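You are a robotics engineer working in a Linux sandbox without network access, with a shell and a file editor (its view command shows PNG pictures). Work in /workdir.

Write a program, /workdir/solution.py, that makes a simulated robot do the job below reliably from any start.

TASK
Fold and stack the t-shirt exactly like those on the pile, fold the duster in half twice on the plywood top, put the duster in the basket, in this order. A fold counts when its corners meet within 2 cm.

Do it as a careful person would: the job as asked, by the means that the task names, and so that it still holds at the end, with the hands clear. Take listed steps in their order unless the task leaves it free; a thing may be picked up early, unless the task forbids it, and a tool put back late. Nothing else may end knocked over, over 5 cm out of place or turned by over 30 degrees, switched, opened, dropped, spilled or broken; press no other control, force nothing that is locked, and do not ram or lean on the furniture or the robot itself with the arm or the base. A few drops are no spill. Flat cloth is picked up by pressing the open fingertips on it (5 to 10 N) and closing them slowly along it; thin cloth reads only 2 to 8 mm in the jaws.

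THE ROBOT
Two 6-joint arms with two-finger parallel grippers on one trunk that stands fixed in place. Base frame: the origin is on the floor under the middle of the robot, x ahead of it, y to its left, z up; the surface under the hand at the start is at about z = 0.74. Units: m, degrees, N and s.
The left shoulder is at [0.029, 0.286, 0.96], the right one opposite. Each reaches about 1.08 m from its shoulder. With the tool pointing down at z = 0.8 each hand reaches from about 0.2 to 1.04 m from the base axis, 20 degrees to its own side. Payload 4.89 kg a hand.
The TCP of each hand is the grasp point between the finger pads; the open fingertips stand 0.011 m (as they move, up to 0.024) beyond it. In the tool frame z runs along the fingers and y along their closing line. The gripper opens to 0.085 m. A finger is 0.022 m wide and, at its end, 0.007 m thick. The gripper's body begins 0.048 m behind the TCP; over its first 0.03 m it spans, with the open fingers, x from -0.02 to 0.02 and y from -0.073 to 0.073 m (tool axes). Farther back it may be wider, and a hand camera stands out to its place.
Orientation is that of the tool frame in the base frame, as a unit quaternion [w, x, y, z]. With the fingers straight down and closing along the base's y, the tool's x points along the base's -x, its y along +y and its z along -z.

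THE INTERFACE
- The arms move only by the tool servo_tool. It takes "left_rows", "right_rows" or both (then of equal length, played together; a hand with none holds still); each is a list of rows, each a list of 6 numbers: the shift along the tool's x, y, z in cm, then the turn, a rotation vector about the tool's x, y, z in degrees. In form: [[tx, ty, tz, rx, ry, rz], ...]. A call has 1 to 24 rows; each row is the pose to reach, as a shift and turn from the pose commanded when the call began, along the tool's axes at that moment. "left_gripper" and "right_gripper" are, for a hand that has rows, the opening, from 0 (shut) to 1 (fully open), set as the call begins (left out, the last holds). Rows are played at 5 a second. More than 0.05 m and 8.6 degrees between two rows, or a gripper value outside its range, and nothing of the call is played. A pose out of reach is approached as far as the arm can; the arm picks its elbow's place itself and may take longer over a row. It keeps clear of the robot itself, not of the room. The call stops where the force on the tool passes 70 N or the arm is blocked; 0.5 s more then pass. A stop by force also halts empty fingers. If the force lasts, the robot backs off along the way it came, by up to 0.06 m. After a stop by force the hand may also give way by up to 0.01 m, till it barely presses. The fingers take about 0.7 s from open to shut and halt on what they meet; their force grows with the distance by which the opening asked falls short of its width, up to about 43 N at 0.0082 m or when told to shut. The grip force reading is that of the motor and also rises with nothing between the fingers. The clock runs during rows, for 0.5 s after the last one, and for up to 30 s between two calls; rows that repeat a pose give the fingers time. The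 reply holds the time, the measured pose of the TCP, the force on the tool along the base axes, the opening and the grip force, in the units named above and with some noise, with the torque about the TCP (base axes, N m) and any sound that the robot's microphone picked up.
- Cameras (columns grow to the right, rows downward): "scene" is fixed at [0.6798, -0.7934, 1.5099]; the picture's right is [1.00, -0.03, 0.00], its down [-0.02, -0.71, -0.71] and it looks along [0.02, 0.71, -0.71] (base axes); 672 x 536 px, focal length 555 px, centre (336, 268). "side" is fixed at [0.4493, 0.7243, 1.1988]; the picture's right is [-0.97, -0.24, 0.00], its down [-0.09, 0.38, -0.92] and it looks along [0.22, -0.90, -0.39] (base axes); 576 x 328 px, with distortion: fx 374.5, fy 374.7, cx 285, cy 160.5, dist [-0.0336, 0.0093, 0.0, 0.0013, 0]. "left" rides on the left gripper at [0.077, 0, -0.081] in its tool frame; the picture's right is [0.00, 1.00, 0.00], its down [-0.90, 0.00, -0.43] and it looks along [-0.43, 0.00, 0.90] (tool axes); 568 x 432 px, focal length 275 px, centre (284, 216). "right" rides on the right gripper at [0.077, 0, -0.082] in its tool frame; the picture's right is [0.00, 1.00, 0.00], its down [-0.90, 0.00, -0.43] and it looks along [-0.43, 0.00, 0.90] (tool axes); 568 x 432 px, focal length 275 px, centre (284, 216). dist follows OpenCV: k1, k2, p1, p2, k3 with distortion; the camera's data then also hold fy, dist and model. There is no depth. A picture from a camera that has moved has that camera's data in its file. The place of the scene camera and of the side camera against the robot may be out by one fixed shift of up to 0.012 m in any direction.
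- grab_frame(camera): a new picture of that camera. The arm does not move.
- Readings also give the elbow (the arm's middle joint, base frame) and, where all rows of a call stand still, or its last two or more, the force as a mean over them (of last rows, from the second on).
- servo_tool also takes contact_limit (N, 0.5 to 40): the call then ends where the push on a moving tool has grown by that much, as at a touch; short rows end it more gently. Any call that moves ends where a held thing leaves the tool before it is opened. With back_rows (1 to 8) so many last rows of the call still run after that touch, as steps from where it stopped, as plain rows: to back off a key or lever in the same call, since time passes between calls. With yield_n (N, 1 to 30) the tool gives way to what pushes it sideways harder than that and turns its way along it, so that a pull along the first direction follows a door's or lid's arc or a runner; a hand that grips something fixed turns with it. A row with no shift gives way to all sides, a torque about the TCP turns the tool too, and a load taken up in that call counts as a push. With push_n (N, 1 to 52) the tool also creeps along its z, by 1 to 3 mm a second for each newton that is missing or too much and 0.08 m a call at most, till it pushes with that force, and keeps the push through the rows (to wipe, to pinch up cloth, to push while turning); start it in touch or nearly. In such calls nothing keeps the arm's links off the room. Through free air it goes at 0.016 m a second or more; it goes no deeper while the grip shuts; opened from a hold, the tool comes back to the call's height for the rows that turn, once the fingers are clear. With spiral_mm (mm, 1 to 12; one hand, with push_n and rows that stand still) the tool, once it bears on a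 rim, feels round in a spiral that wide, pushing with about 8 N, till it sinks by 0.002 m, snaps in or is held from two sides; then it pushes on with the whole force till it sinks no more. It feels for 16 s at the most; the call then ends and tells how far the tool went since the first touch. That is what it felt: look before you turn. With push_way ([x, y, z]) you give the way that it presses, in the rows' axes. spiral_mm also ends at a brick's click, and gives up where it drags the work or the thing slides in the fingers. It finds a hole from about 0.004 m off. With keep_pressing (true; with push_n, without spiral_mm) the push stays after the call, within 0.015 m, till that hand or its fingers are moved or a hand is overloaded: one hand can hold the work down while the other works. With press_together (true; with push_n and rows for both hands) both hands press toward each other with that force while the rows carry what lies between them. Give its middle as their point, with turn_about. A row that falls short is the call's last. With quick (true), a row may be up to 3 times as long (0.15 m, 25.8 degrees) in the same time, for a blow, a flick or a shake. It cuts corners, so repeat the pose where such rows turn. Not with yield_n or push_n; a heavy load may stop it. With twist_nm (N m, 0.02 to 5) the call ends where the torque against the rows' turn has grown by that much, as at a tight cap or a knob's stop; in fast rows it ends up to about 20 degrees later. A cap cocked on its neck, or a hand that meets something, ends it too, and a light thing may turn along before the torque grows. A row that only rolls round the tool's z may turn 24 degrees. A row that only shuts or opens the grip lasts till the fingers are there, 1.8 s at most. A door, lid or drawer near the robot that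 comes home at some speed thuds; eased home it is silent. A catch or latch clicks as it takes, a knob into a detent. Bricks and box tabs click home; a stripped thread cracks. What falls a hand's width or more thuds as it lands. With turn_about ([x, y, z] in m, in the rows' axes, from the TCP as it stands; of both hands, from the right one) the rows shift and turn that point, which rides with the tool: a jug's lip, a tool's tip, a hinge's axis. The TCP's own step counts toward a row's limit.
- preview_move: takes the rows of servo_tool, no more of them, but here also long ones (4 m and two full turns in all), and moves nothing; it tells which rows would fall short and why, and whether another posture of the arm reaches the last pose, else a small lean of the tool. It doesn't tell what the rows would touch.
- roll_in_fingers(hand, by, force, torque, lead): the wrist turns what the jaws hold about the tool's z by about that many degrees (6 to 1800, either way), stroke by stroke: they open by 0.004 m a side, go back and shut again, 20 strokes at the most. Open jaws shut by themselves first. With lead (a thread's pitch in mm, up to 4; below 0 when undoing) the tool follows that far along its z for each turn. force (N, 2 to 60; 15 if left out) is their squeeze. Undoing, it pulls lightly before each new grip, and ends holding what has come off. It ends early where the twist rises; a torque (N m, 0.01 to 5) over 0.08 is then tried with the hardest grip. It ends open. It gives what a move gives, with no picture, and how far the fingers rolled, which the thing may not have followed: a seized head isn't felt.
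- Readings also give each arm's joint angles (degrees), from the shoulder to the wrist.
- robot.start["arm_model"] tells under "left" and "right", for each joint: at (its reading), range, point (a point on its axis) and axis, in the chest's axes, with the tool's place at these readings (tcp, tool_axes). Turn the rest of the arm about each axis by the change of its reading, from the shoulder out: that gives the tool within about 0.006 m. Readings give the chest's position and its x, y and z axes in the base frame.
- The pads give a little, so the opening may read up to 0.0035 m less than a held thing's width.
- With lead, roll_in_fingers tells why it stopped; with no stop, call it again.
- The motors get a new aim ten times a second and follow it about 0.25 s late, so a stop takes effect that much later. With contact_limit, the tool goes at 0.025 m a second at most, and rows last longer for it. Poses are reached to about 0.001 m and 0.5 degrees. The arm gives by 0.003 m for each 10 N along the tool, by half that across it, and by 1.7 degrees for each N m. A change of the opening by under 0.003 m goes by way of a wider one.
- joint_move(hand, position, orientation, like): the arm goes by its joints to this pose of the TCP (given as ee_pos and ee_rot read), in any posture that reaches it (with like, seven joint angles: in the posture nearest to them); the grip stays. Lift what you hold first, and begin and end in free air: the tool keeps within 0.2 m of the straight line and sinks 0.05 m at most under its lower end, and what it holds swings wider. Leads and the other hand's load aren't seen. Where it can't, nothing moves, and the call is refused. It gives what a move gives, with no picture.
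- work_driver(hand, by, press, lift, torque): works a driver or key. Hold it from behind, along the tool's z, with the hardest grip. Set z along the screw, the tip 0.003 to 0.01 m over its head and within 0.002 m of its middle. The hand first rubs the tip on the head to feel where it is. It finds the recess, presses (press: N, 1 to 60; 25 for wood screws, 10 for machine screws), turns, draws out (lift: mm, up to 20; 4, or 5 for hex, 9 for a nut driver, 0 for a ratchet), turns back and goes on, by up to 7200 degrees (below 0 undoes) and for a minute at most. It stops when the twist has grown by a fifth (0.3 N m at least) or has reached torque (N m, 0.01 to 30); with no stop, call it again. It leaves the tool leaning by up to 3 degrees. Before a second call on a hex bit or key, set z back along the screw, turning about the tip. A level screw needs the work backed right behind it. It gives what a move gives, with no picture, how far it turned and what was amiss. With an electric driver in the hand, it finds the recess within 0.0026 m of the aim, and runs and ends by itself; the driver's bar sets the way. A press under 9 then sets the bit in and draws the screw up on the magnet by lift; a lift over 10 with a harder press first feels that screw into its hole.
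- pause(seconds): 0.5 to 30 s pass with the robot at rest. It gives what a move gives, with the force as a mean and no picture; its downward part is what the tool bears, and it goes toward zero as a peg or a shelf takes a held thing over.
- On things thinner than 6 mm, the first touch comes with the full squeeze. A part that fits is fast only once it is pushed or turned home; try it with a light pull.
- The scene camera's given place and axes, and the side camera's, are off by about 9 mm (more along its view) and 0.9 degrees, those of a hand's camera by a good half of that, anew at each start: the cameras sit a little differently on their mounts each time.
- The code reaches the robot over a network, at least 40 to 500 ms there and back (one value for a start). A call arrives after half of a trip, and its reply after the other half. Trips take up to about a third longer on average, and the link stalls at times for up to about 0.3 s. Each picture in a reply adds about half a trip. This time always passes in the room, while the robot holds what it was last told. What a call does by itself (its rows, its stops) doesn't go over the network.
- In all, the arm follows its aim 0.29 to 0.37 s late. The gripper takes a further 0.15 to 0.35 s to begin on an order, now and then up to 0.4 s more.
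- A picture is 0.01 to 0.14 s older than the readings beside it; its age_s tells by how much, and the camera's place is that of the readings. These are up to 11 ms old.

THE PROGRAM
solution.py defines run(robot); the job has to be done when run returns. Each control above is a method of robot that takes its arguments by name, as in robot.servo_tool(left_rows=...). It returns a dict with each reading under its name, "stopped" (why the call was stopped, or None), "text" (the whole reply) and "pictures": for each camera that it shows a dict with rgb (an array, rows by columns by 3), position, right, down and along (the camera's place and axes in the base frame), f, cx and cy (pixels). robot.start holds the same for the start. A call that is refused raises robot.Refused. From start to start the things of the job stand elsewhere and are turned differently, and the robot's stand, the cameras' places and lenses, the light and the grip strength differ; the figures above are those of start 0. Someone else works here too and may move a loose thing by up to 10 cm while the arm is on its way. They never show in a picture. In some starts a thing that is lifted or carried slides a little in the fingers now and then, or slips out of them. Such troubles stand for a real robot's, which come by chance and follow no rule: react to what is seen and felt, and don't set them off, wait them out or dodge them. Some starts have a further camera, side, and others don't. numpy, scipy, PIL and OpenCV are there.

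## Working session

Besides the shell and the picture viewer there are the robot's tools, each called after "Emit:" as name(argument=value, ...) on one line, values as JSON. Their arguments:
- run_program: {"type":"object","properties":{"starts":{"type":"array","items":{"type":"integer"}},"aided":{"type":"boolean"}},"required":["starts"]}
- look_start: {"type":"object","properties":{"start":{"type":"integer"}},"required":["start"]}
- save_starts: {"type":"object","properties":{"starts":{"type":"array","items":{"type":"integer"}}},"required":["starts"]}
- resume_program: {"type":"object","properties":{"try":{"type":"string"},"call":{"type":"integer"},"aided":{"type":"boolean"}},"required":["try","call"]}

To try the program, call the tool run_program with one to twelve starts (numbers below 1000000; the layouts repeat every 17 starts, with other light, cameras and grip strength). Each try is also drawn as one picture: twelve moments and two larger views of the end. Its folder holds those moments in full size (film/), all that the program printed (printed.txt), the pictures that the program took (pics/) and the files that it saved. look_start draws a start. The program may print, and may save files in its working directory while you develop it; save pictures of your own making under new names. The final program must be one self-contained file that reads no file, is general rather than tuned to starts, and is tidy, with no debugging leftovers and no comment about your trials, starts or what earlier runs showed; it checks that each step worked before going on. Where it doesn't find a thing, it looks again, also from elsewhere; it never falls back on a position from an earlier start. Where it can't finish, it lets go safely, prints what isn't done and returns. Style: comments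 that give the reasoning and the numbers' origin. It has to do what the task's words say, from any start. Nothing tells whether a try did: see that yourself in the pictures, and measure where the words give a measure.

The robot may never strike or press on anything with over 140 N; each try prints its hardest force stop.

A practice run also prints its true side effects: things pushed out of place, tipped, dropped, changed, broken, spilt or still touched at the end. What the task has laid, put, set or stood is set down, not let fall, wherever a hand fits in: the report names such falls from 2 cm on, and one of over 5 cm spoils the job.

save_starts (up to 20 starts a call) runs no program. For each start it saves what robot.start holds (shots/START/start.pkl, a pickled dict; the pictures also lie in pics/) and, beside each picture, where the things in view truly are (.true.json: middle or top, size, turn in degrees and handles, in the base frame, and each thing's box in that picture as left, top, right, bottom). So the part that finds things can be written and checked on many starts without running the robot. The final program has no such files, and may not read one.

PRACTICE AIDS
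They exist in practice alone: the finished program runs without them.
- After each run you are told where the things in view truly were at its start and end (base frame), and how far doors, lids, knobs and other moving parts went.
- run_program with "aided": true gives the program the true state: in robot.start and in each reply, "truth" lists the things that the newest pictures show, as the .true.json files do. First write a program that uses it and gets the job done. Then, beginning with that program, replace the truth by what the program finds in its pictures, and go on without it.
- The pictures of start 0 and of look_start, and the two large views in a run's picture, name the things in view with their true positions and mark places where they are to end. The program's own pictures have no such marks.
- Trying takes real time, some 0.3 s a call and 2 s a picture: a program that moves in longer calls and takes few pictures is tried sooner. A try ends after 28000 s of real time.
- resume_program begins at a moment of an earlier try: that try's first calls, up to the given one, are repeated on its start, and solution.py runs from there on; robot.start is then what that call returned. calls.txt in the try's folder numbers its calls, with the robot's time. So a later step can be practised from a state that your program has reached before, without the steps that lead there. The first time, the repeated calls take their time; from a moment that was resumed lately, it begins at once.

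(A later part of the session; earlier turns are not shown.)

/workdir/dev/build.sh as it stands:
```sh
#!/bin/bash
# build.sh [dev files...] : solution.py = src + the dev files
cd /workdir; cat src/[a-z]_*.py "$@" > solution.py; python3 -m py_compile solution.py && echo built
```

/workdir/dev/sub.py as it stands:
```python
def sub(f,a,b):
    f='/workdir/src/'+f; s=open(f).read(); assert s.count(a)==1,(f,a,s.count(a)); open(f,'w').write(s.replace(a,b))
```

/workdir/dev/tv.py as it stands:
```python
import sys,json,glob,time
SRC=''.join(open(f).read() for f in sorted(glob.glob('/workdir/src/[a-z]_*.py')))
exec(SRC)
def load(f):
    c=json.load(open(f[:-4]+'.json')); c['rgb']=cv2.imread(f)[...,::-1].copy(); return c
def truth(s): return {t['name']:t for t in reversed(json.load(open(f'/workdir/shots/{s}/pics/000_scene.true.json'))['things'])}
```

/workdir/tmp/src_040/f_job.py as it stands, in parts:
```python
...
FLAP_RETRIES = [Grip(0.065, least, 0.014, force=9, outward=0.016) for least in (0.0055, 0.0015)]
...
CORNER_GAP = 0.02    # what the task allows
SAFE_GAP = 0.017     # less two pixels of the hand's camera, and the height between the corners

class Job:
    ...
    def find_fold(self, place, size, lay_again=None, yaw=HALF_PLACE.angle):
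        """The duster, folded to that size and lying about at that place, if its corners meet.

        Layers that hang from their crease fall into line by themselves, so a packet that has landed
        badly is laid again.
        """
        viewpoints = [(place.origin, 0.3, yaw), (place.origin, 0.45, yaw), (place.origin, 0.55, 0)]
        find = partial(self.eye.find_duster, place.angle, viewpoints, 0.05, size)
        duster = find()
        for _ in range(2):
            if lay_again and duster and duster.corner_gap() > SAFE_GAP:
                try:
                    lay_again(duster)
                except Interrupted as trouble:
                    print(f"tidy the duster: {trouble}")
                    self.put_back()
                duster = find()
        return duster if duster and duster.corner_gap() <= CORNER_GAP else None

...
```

```bash
cd /workdir; awk '/Done: fold the duster twice/{on=1} on' runs/039_start715/log.txt | cut -c1-200; grep -n -A32 "def corner_gap" src/*.py | cut -d- -f3- ; grep -n -E "^(BASKET|RIM)" -B1 -A2 src/*.py
```

```text
   PRINT Done: fold the duster twice
#130 [3676s t=293.2] <genexpr>/picture_from/go | l [0.419, 0.329, 1.091] F[-0.3, 0.0, 0.6] o0.0851 | r [0.74, 0.06, 1.144] F[-0.5, 0.1, -0.4] o0.0851
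#131 picture right
   find: [0.805, 0.095] -5.8 size [0.29, 0.33] worst [0.003, 0.007, 0.039]
#132 [3685s t=298.6] take_packet/pick_up/go | l [0.546, -0.223, 0.848] F[-0.6, -0.7, 0.6] o0.0851 | r [0.5, -0.298, 0.855] F[-0.1, 0.2, -0.1] o0.0851
#133 picture right
   has_moved: False
#134 [3690s t=300.6] new/pinch/go | l [0.544, -0.223, 0.773] F[-0.6, 0.2, 0.3] o0.0401 | r [0.501, -0.298, 0.778] F[1.0, -0.8, -0.1] o0.0398
#135 [3695s t=302.1] pick_up/new/pinch push | l [0.547, -0.225, 0.769] F[-1.0, 0.8, 5.8] o0.0405 | r [0.502, -0.297, 0.769] F[-0.8, -1.0, 3.5] o0.0398
#136 [3707s t=304.4] new/pinch/slide_fingers push | l [0.547, -0.225, 0.768] F[0.0, 0.5, 3.5] o0.0204 | r [0.503, -0.296, 0.768] F[-0.8, -0.6, 4.7] o0.0201
#137 [3748s t=310.4] new/pinch/slide_fingers shut | l [0.547, -0.226, 0.768] F[-0.6, -0.2, 5.2] o0.0064 | r [0.503, -0.296, 0.768] F[-0.5, 0.5, 5.5] o0.0044
   pinch: [0.0064, 0.0044]
#138 [3763s t=312.1] pick_up/carry/go | l [0.557, -0.232, 0.812] F[0.2, 0.2, -0.1] o0.0062 | r [0.514, -0.304, 0.812] F[0.0, 0.9, 0.3] o0.0044
#139 [3783s t=314.4] pick_up/carry/go | l [0.615, -0.269, 0.904] F[-0.3, 0.7, -0.3] o0.0045 | r [0.574, -0.34, 0.905] F[-0.4, -0.7, 0.6] o0.0044
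#140 [3825s t=319.2] carry_to_basket/carry/go | l [0.834, 0.13, 1.011] F[-0.9, -0.4, -0.2] o0.0045 | r [0.824, 0.046, 1.01] F[1.3, 1.0, 0.1] o0.0044
#141 picture right
   has_gone: False
#142 [3849s t=322.1] draw_down/carry/go | l [0.91, 0.16, 0.925] F[-0.3, -0.1, 0.0] o0.0045 | r [0.903, 0.076, 0.924] F[0.7, -0.3, -0.4] o0.0044
#143 [3878s t=325.5] draw_down/carry/go | l [0.736, 0.14, 0.78] F[0.4, 0.3, 1.2] o0.0051 | r [0.729, 0.058, 0.781] F[0.1, -0.7, 0.1] o0.0044
#144 [3888s t=327.2] lay_in_basket/let_go/go | l [0.736, 0.14, 0.78] F[0.3, 0.3, -0.3] o0.0282 | r [0.73, 0.058, 0.781] F[0.6, -0.2, -1.0] o0.0284
#145 [3895s t=329.1] lay_in_basket/let_go/go | l [0.722, 0.151, 0.928] F[-0.2, 0.9, -0.2] o0.0282 | r [0.71, 0.05, 0.931] F[0.2, 0.1, 0.9] o0.0284
#146 [3901s t=333.1] <genexpr>/picture_from/go | l [0.42, 0.33, 1.093] F[-0.3, -0.2, -0.4] o0.0852 | r [0.743, 0.095, 0.947] F[0.5, 0.6, 0.4] o0.0851
#147 picture right
   find_duster: [0.794, 0.096] -5.4 size [0.142, 0.124] worst [0.002, 0.004, 0.005] gap 0.010
#148 [3910s t=338.0] away/peek/go | r [0.865, -0.002, 0.931] F[0.1, -0.2, -0.1] o0.0851
#149 picture right
#150 [3915s t=339.8] away/peek/go | r [0.865, -0.004, 1.052] F[0.2, 0.7, 0.1] o0.0851
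   PRINT Done: put the duster in the basket
src/e_eye.py:25:    def corner_gap(self):
        """How far apart the corners of a folded duster lie; u points away from its crease.

        The rim shows whichever layer sticks out. Layers that are turned against each other widen
        its far end by the gap, and a crease that is off the middle lengthens it by half the gap.
        Where both corners stick out, there is a notch from the one to the other.
        """
        (length, width), rim = self.size, self.frame.local(self.edges)
        crease = np.median(rim[(rim[:, 0] < 0) & (np.abs(rim[:, 1]) < 0.35 * width), 0])
        corners = rim[np.argmax(rim @ [[1, 1], [1, -1]], axis=0), 0]
        far_end = rim[rim[:, 0] > corners.min() - 0.02, 1]
        return max(widest_notch(rim), np.hypot(2 * max(0, corners.max() - crease - length),
                                               np.ptp(far_end) - width - 0.002))

    def covers(self, points, margin):
        outline = self.outline.astype(np.float32)
        depths = [cv2.pointPolygonTest(outline, point, True)
                  for point in points.reshape(-1, 2).tolist()]
        return np.reshape(depths, points.shape[:-1]) > -margin


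class Eye:
    """Finds the things with the right hand's camera."""

    def __init__(self, robot, arms):
        self.robot, self.arms = robot, arms
        self.mount = self.orange_level = self.wood_blueness = None

    def picture(self):
        return self.robot.grab_frame(camera="right")["pictures"]["right"]

    def picture_from(self, point, distance, yaw):
        """The camera sits 0.077 beside the fingers and 0.105 behind their tips. The middle of what
src/d_find.py-10-PILE_TOP = 0.04      # two folded shirts
src/d_find.py:11:RIM = 0.055          # the basket's height
src/d_find.py:12:BASKET_FLOOR = 0.004
src/d_find.py-13-NECK = [(0.688, 0.09), (0.70, 0.08), (0.686, 0.04), (0.681, 0.0)]
src/d_find.py-14-OPEN_SIDE = [(0, 0.248), (0.415, 0.249), (0.399, 0.297), (0.532, 0.381), (0.645, 0.211)] + NECK
--
src/d_find.py-29-FOLDED_SHIRT = shirt_shape(PILED_SIDE, PILED_SIDE)
src/d_find.py:30:BASKET = rectangle(0.29, 0.33)
src/d_find.py-31-
src/d_find.py-32-
```

```bash
cd /workdir; cat dev/e10.py dev/e11.py dev/e13.py dev/e14.py | grep -E "vary|update|=\[|=\(" | cut -c1-260; for f in runs/02[2-9]_*/log.txt runs/03[0-7]_*/log.txt; do v=$(grep -m1 vary $f); echo "${f:5:12} $v | $(grep -E 'find_duster' $f | grep -oE 'gap [0-9.]+' | tr '\n' ' ' | sed 's/gap 0.0//g') | $(grep pinch: $f | tail -3| tr -d '\n' | sed 's/ *pinch://g;s/0\.00//g')"; done
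```

```text
    G.update(CORNER_GAP=0.1,INSET=(0.004,0.011)[n%2],SLANT=0.1); robot.say('vary',INSET)
    G.update(CORNER_GAP=0.1,SKEW=(1.5,3,4.5,6)[n%4],LONGER=(0.002,0.003,0.004,0.004)[n%4],SLANT=0.1); robot.say('vary',SKEW)
    G.update(CORNER_GAP=0.1,REDO_BOTH=n>450); robot.say('vary',REDO_BOTH)
    G.update(CORNER_GAP=0.1)
022_start400 vary 0.1 (5, 25) 0.05 | 07 02 08 11 10 13  |  [56, 45] [53, 4] [46, 39]
022_start401 vary 0.2 (5, 22) 0.06 | 11 00 16 06 04 07  |  [57, 48] [61, 47] [63, 43]
022_start402 vary 0.3 (0, 25) 0.05 | 08 01 08 26 36 37  |  [6, 47] [63, 44] [0.0133, 36]
022_start403 vary 0.2 (10, 18) 0.06 | 08 02 16 20 14 36  |  [69, 0.0111] [78, 47] [3, 42]
023_start404  | 10 01 05 17 12 11  |  [71, 0.0502] [7, 35] [0.0114, 42]
023_start405  | 08 01 43 30 12 27  |  [55, 0.0503] [79, 43] [33, 4]
023_start406  | 11 02 08 07 01 18  |  [63, 0.05] [65, 55] [64, 45]
023_start407  | 11 01 05 07 33 20  |  [63, 0.0502] [67, 48] [73, 88]
024_start408 vary (15, 15) | 08 02 20 12  |  [26, 34] [27, 24] [24, 3]
024_start409 vary (22, 5) | 07 00 19 18  |  [29, 29] [71, 42] [62, 48]
024_start410 vary (8, 11) | 07 03 06 10  |  [29, 29] [51, 47] [48, 41]
024_start411 vary (5, 22) | 08 01 11 15  |  [27, 27] [63, 48] [68, 44]
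025_start412  | 08 01 05 11  |  [28, 27] [73, 33] [6, 39]
025_start413  | 09 02 11 12  |  [25, 26] [73, 42] [53, 42]
025_start414  | 07 00 07 16  |  [25, 27] [7, 57] [38, 37]
025_start415  | 07 01 07 12  |  [31, 26] [47, 47] [47, 38]
026_start416 vary 0.004 | 08 02 11 09 09 06 12  |  [6, 47] [56, 44] [56, 45]
026_start417 vary 0.011 | 07 02 08 09 09 09 12  |  [57, 42] [56, 42] [26, 44]
026_start418 vary 0.004 | 10 01 10 09 09 05 10  |  [62, 44] [43, 42] [55, 43]
026_start419 vary 0.011 | 07 01 08 08 10 10 10  |  [65, 45] [0.012, 39] [73, 41]
027_start420 vary 1.5 | 08 02 04 09 10 12  |  [72, 46] [69, 43] [59, 42]
027_start421 vary 3 | 07 01 09 09 07 10  |  [79, 43] [61, 46] [57, 43]
027_start422 vary 4.5 | 09 02 17 26 25 39  |  [58, 38] [4, 42] [37, 35]
027_start423 vary 6 | 09 01 37 54 52 41  |  [55, 52] [32, 43] [25, 4]
028_start422 vary 4.5 True | 10 01 14  |  [0.085, 4] [3, 27] [67, 64]
028_start423 vary 6 True | 11 00 20  |  [0.0852, 38] [19, 29] [63, 6]
028_start424 vary 4.5 False | 09 02 09  |  [0.0851, 35] [21, 24] [71, 46]
028_start425 vary 6 False | 10 02 22  |  [0.085, 56] [25, 28] [72, 36]
029_start440 vary False | 10 01 08  |  [27, 3] [79, 53] [76, 53]
029_start441 vary False | 07 01 04  |  [23, 24] [63, 62] [72, 62]
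029_start457 vary True | 06 00 08  |  [24, 3] [68, 4] [72, 53]
029_start458 vary True | 09 00 08  |  [25, 26] [69, 66] [73, 35]
030_start442  | 07 00 08 07  |  [26, 26] [75, 34] [6, 46]
030_start443  | 08 02 06 11  |  [32, 25] [65, 7] [58, 49]
030_start450  | 11 03 03 12  |  [3, 27] [7, 65] [53, 39]
030_start474  | 07 02 04 08  |  [22, 31] [61, 35] [58, 42]
031_start476  | 09 01 09 09  |  [28, 22] [59, 39] [63, 4]
031_start477  | 09 09 13 27  |  [3, 23] [42, 51] [45, 37]
031_start478  | 08 08 22 47 57 gap 0.102  |  [58, 33] [32, 33] [32, 33]
031_start481  | 08 03 17 13  |  [28, 28] [71, 39] [46, 59]
031_start484  | 09 01 03 08  |  [28, 18] [52, 29] [51, 33]
031_start485  | 09 01 07 12  |  [28, 25] [72, 4] [69, 48]
031_start488  | 09 10 09 12 26 37  |  [0.0131, 47] [98, 47] [0.0101, 48]
031_start489  | 11 03 04 18  |  [28, 28] [48, 34] [36, 37]
032_start496 vary 3.5 0.051 3 | 06 10  |  [31, 16] [56, 23] [34, 23]
032_start497 vary -4.5 0.051 -3 | 11 00 06 30  |  [32, 33] [46, 33] [33, 36]
032_start498 vary 3.5 0.051 -3 | 05 00 04 08  |  [24, 23] [66, 36] [53, 38]
032_start499 vary -4.5 0.051 3 | 12 01 08 08  |  [28, 26] [79, 42] [63, 51]
032_start500 vary 5 0.051 0 | 07 02 08 09  |  [25, 23] [6, 32] [51, 38]
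032_start501 vary -3 0.045 0 | 10 05 09 23  |  [31, 55] [52, 28] [22, 42]
032_start502 vary 0 0.051 0 | 10 01 08 10  |  [33, 25] [61, 36] [59, 4]
032_start503 vary 3.5 0.056 0 | 07 01 10 10  |  [27, 3] [65, 65] [57, 43]
036_start681  | 08 05 13  |  [66, 54]
037_start704 vary 0 -3 | 08 02 20 12  |  [21, 23] [76, 62] [55, 41]
037_start705 vary 1 -2 |  |  [0.0853, 4]
037_start706 vary -2 -0.5 | 10 02 13 09  |  [26, 26] [58, 41] [64, 44]
037_start707 vary -2 1 | 13 02 08 11  |  [31, 22] [49, 45] [59, 51]
037_start708 vary 1 0.5 | 10 02 10 13  |  [25, 24] [67, 6] [66, 43]
037_start709 vary 2 1 | 10 05 12 10  |  [38, 22] [71, 67] [66, 5]
037_start710 vary 0 2 | 09 00 10 10  |  [24, 22] [72, 66] [68, 45]
037_start711 vary -1 -2 | 12 02 12 13  |  [25, 26] [56, 57] [57, 47]
```

```bash
cd /workdir; python3 - <<'E'
exec(open('/workdir/dev/sub.py').read())
sub('f_job.py','''SAFE_GAP = 0.017     # less two pixels of the hand's camera, and the height between the corners''','''SAFE_GAP = 0.019     # the same as seen from above, with one corner 0.006 higher than the other''')
sub('f_job.py','''        badly is laid again.
''','''        badly is laid again. Each new pinch may shift the layers, so one that will do is left alone.
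''')
E
dev/build.sh; awk 'length>100' solution.py; python3 dev/m7.py 0 2>&1 | tail -2
```

```text
built
Done: put the duster in the basket
time 243 calls 91
```

Emit:
run_program(starts=[856,857,860,862])

```text
start 856: the program ran to its end; ended at 273 s after 115 calls; force stops 0; side effects: none; picture: runs/041_start856/film.png
truly, at the start (base frame, m): orange t-shirt middle [0.596, -0.445, 0.742]; duster middle [0.816, 0.069, 0.745]; plywood top top [0.63, -0.675, 0.74], turned -90.0 degrees; wash basket top [0.817, 0.068, 0.744], turned -92.0 degrees; folded orange t-shirt middle [0.434, 0.091, 0.769], turned -89.0 degrees; folded orange t-shirt middle [0.451, 0.096, 0.749], turned -91.0 degrees; basket middle [0.817, 0.068, 0.767], turned -92.0 degrees
truly, at the end (base frame, m): orange t-shirt middle [0.424, 0.093, 0.793]; duster middle [0.809, 0.073, 0.749]; plywood top top [0.63, -0.675, 0.74], turned -90.0 degrees; wash basket top [0.817, 0.067, 0.744], turned -92.0 degrees; basket middle [0.817, 0.067, 0.767], turned -92.0 degrees; folded orange t-shirt middle [0.433, 0.091, 0.769], turned -89.0 degrees; folded orange t-shirt middle [0.451, 0.096, 0.749], turned -91.0 degrees; light switch rocker middle [1.034, 0.0, 1.193], turned to 7.0 degrees (shut -7.0, open 7.0)
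truly, parts that move: light switch rocker turns from -7 (shut) to 7 (open) degrees: 7 at the start, 7 to 7 on the way, 7 at the end
Done: fold and stack the t-shirt
Done: fold the duster twice
Done: put the duster in the basket

start 857: the program ran to its end; ended at 289 s after 121 calls; force stops 0; side effects: none; picture: runs/041_start857/film.png
truly, at the start (base frame, m): orange t-shirt middle [0.593, -0.445, 0.742]; duster middle [0.831, 0.078, 0.745]; plywood top top [0.63, -0.675, 0.74], turned -90.0 degrees; wash basket top [0.832, 0.077, 0.744], turned -96.0 degrees; basket middle [0.832, 0.077, 0.767], turned -96.0 degrees; folded orange t-shirt middle [0.434, 0.091, 0.769], turned -89.0 degrees; folded orange t-shirt middle [0.451, 0.096, 0.749], turned -91.0 degrees
truly, at the end (base frame, m): orange t-shirt middle [0.421, 0.088, 0.792]; duster middle [0.822, 0.08, 0.749]; plywood top top [0.63, -0.675, 0.74], turned -90.0 degrees; wash basket top [0.832, 0.077, 0.744], turned -96.0 degrees; basket middle [0.832, 0.077, 0.767], turned -96.0 degrees; light switch rocker middle [1.034, 0.0, 1.193], turned to 7.0 degrees (shut -7.0, open 7.0); folded orange t-shirt middle [0.433, 0.091, 0.769], turned -89.0 degrees; folded orange t-shirt middle [0.451, 0.096, 0.749], turned -91.0 degrees
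truly, parts that move: light switch rocker turns from -7 (shut) to 7 (open) degrees: 7 at the start, 7 to 7 on the way, 7 at the end
Done: fold and stack the t-shirt
Done: fold the duster twice
Done: put the duster in the basket

start 860: the program ran to its end; ended at 286 s after 115 calls; force stops 0; side effects: none; picture: runs/041_start860/film.png
truly, at the start (base frame, m): orange t-shirt middle [0.596, -0.445, 0.742]; duster middle [0.827, 0.072, 0.745]; plywood top top [0.63, -0.675, 0.74], turned -90.0 degrees; wash basket top [0.828, 0.07, 0.744], turned -84.0 degrees; folded orange t-shirt middle [0.434, 0.091, 0.769], turned -89.0 degrees; basket middle [0.828, 0.07, 0.767], turned -84.0 degrees; folded orange t-shirt middle [0.451, 0.096, 0.749], turned -91.0 degrees
truly, at the end (base frame, m): orange t-shirt middle [0.419, 0.091, 0.792]; duster middle [0.819, 0.073, 0.748]; wash basket top [0.828, 0.07, 0.744], turned -84.0 degrees; basket middle [0.828, 0.07, 0.767], turned -84.0 degrees; light switch rocker middle [1.034, 0.0, 1.193], turned to 7.0 degrees (shut -7.0, open 7.0); folded orange t-shirt middle [0.433, 0.091, 0.769], turned -89.0 degrees; folded orange t-shirt middle [0.451, 0.096, 0.749], turned -91.0 degrees
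truly, parts that move: light switch rocker turns from -7 (shut) to 7 (open) degrees: 7 at the start, 7 to 7 on the way, 7 at the end
Done: fold and stack the t-shirt
Done: fold the duster twice
Done: put the duster in the basket

start 862: the program ran to its end; ended at 309 s after 115 calls; force stops 0; side effects: none; picture: runs/041_start862/film.png
truly, at the start (base frame, m): orange t-shirt middle [0.593, -0.445, 0.742]; duster middle [0.843, 0.067, 0.745]; plywood top top [0.63, -0.675, 0.74], turned -90.0 degrees; wash basket top [0.844, 0.065, 0.744], turned -97.0 degrees; folded orange t-shirt middle [0.433, 0.091, 0.769], turned -89.0 degrees; folded orange t-shirt middle [0.451, 0.096, 0.749], turned -91.0 degrees
truly, at the end (base frame, m): orange t-shirt middle [0.421, 0.097, 0.791]; duster middle [0.832, 0.071, 0.748]; plywood top top [0.63, -0.675, 0.74], turned -90.0 degrees; wash basket top [0.844, 0.065, 0.744], turned -97.0 degrees; basket middle [0.844, 0.065, 0.767], turned -97.0 degrees; light switch rocker middle [1.034, 0.0, 1.193], turned to 7.0 degrees (shut -7.0, open 7.0); folded orange t-shirt middle [0.433, 0.091, 0.769], turned -89.0 degrees; folded orange t-shirt middle [0.451, 0.096, 0.749], turned -91.0 degrees
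truly, parts that move: light switch rocker turns from -7 (shut) to 7 (open) degrees: 7 at the start, 7 to 7 on the way, 7 at the end
Done: fold and stack the t-shirt
Done: fold the duster twice
Done: put the duster in the basket
```

```bash
cd /workdir; n=$(ls runs | tail -1 | cut -c1-3); echo $n; python3 dev/clean.py stack $n 2>&1 | tail; cp tmp/m.png tmp/m_stack.png; python3 dev/clean.py duster $n 2>&1 | tail; cp tmp/m.png tmp/m_duster.png
```

```text
041
041_start856 [4.2, -2.5, 17.2, -6.1, 9.9, 1.0] 107: 3 | 124: 10 | 145: 10
041_start857 [2.7, 2.1, 1.4, 4.1, 7.0, 3.7] 112: 3 | 130: 14 | 151: 9
041_start860 [-0.8, 0.6, -1.0, 0.7, 13.2, 7.5] 107: 4 | 125: 13 | 146: 11
041_start862 [1.0, 3.5, 4.8, -9.2, 4.6, -1.7] 109: 4 | 127: 13 | 148: 13
```

View /workdir/tmp/m_stack.png

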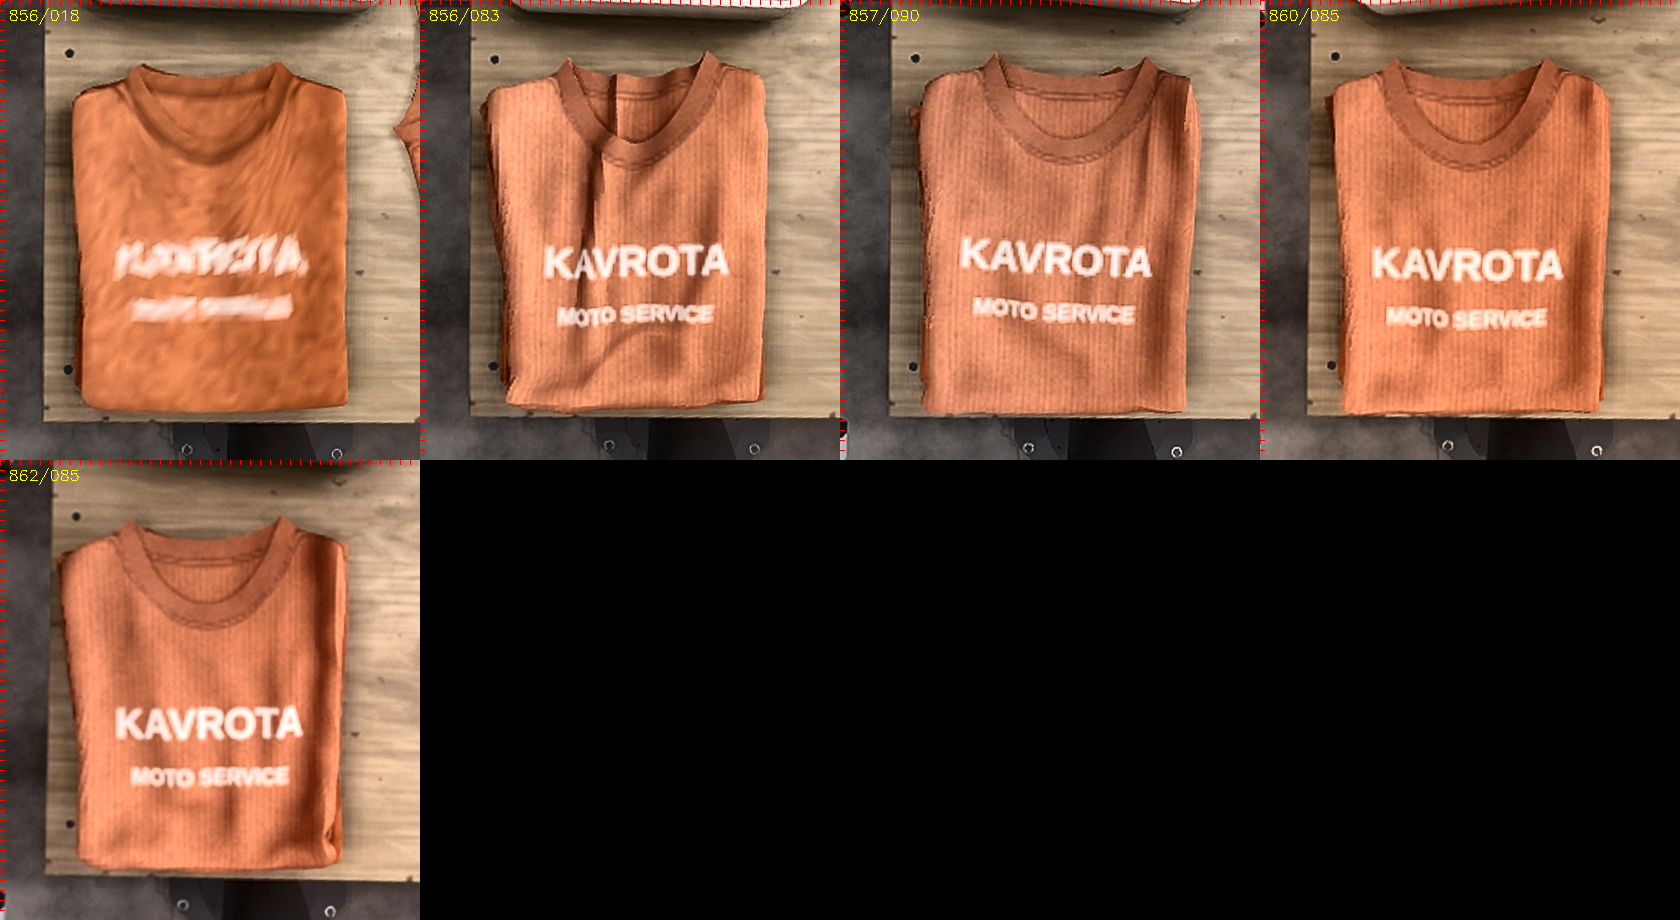

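View /workdir/tmp/m_duster.png

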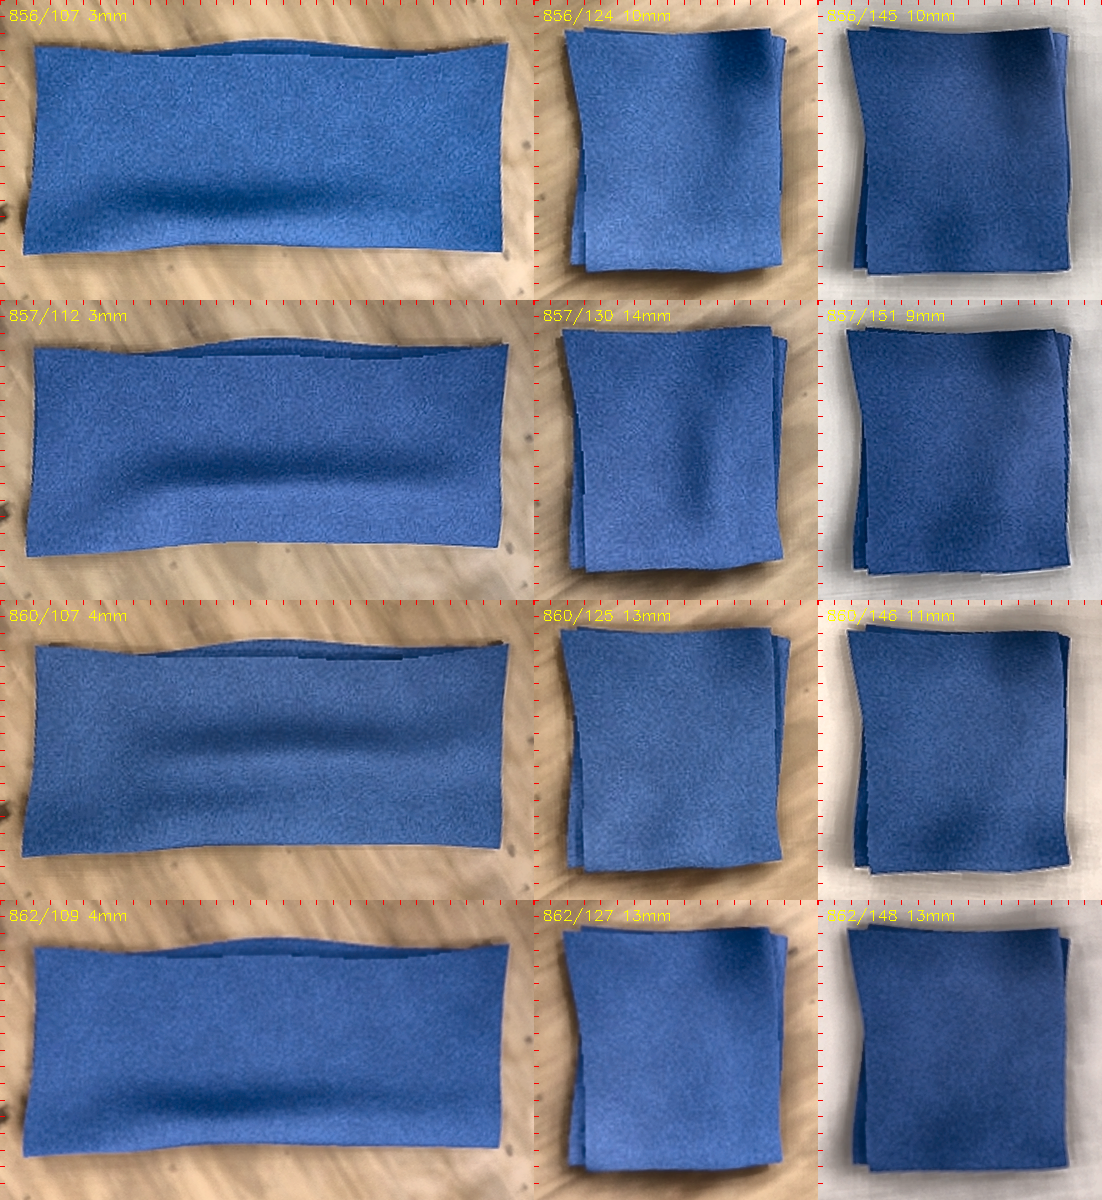

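```bash
cd /workdir; for s in 856 857; do grep -n grab_frame runs/041_start$s/calls.txt | cut -d: -f2 | awk '{printf "%s ",$1}'; echo; done; python3 dev/clean.py strip 041 | tail -4
```

```text
2 4 6 8 10 12 14 16 18 29 31 42 44 46 48 63 65 68 82 84 97 99 101 109 115 
2 4 6 8 10 12 14 16 18 29 31 34 45 47 49 51 54 69 71 74 87 89 102 104 106 115 121 
```

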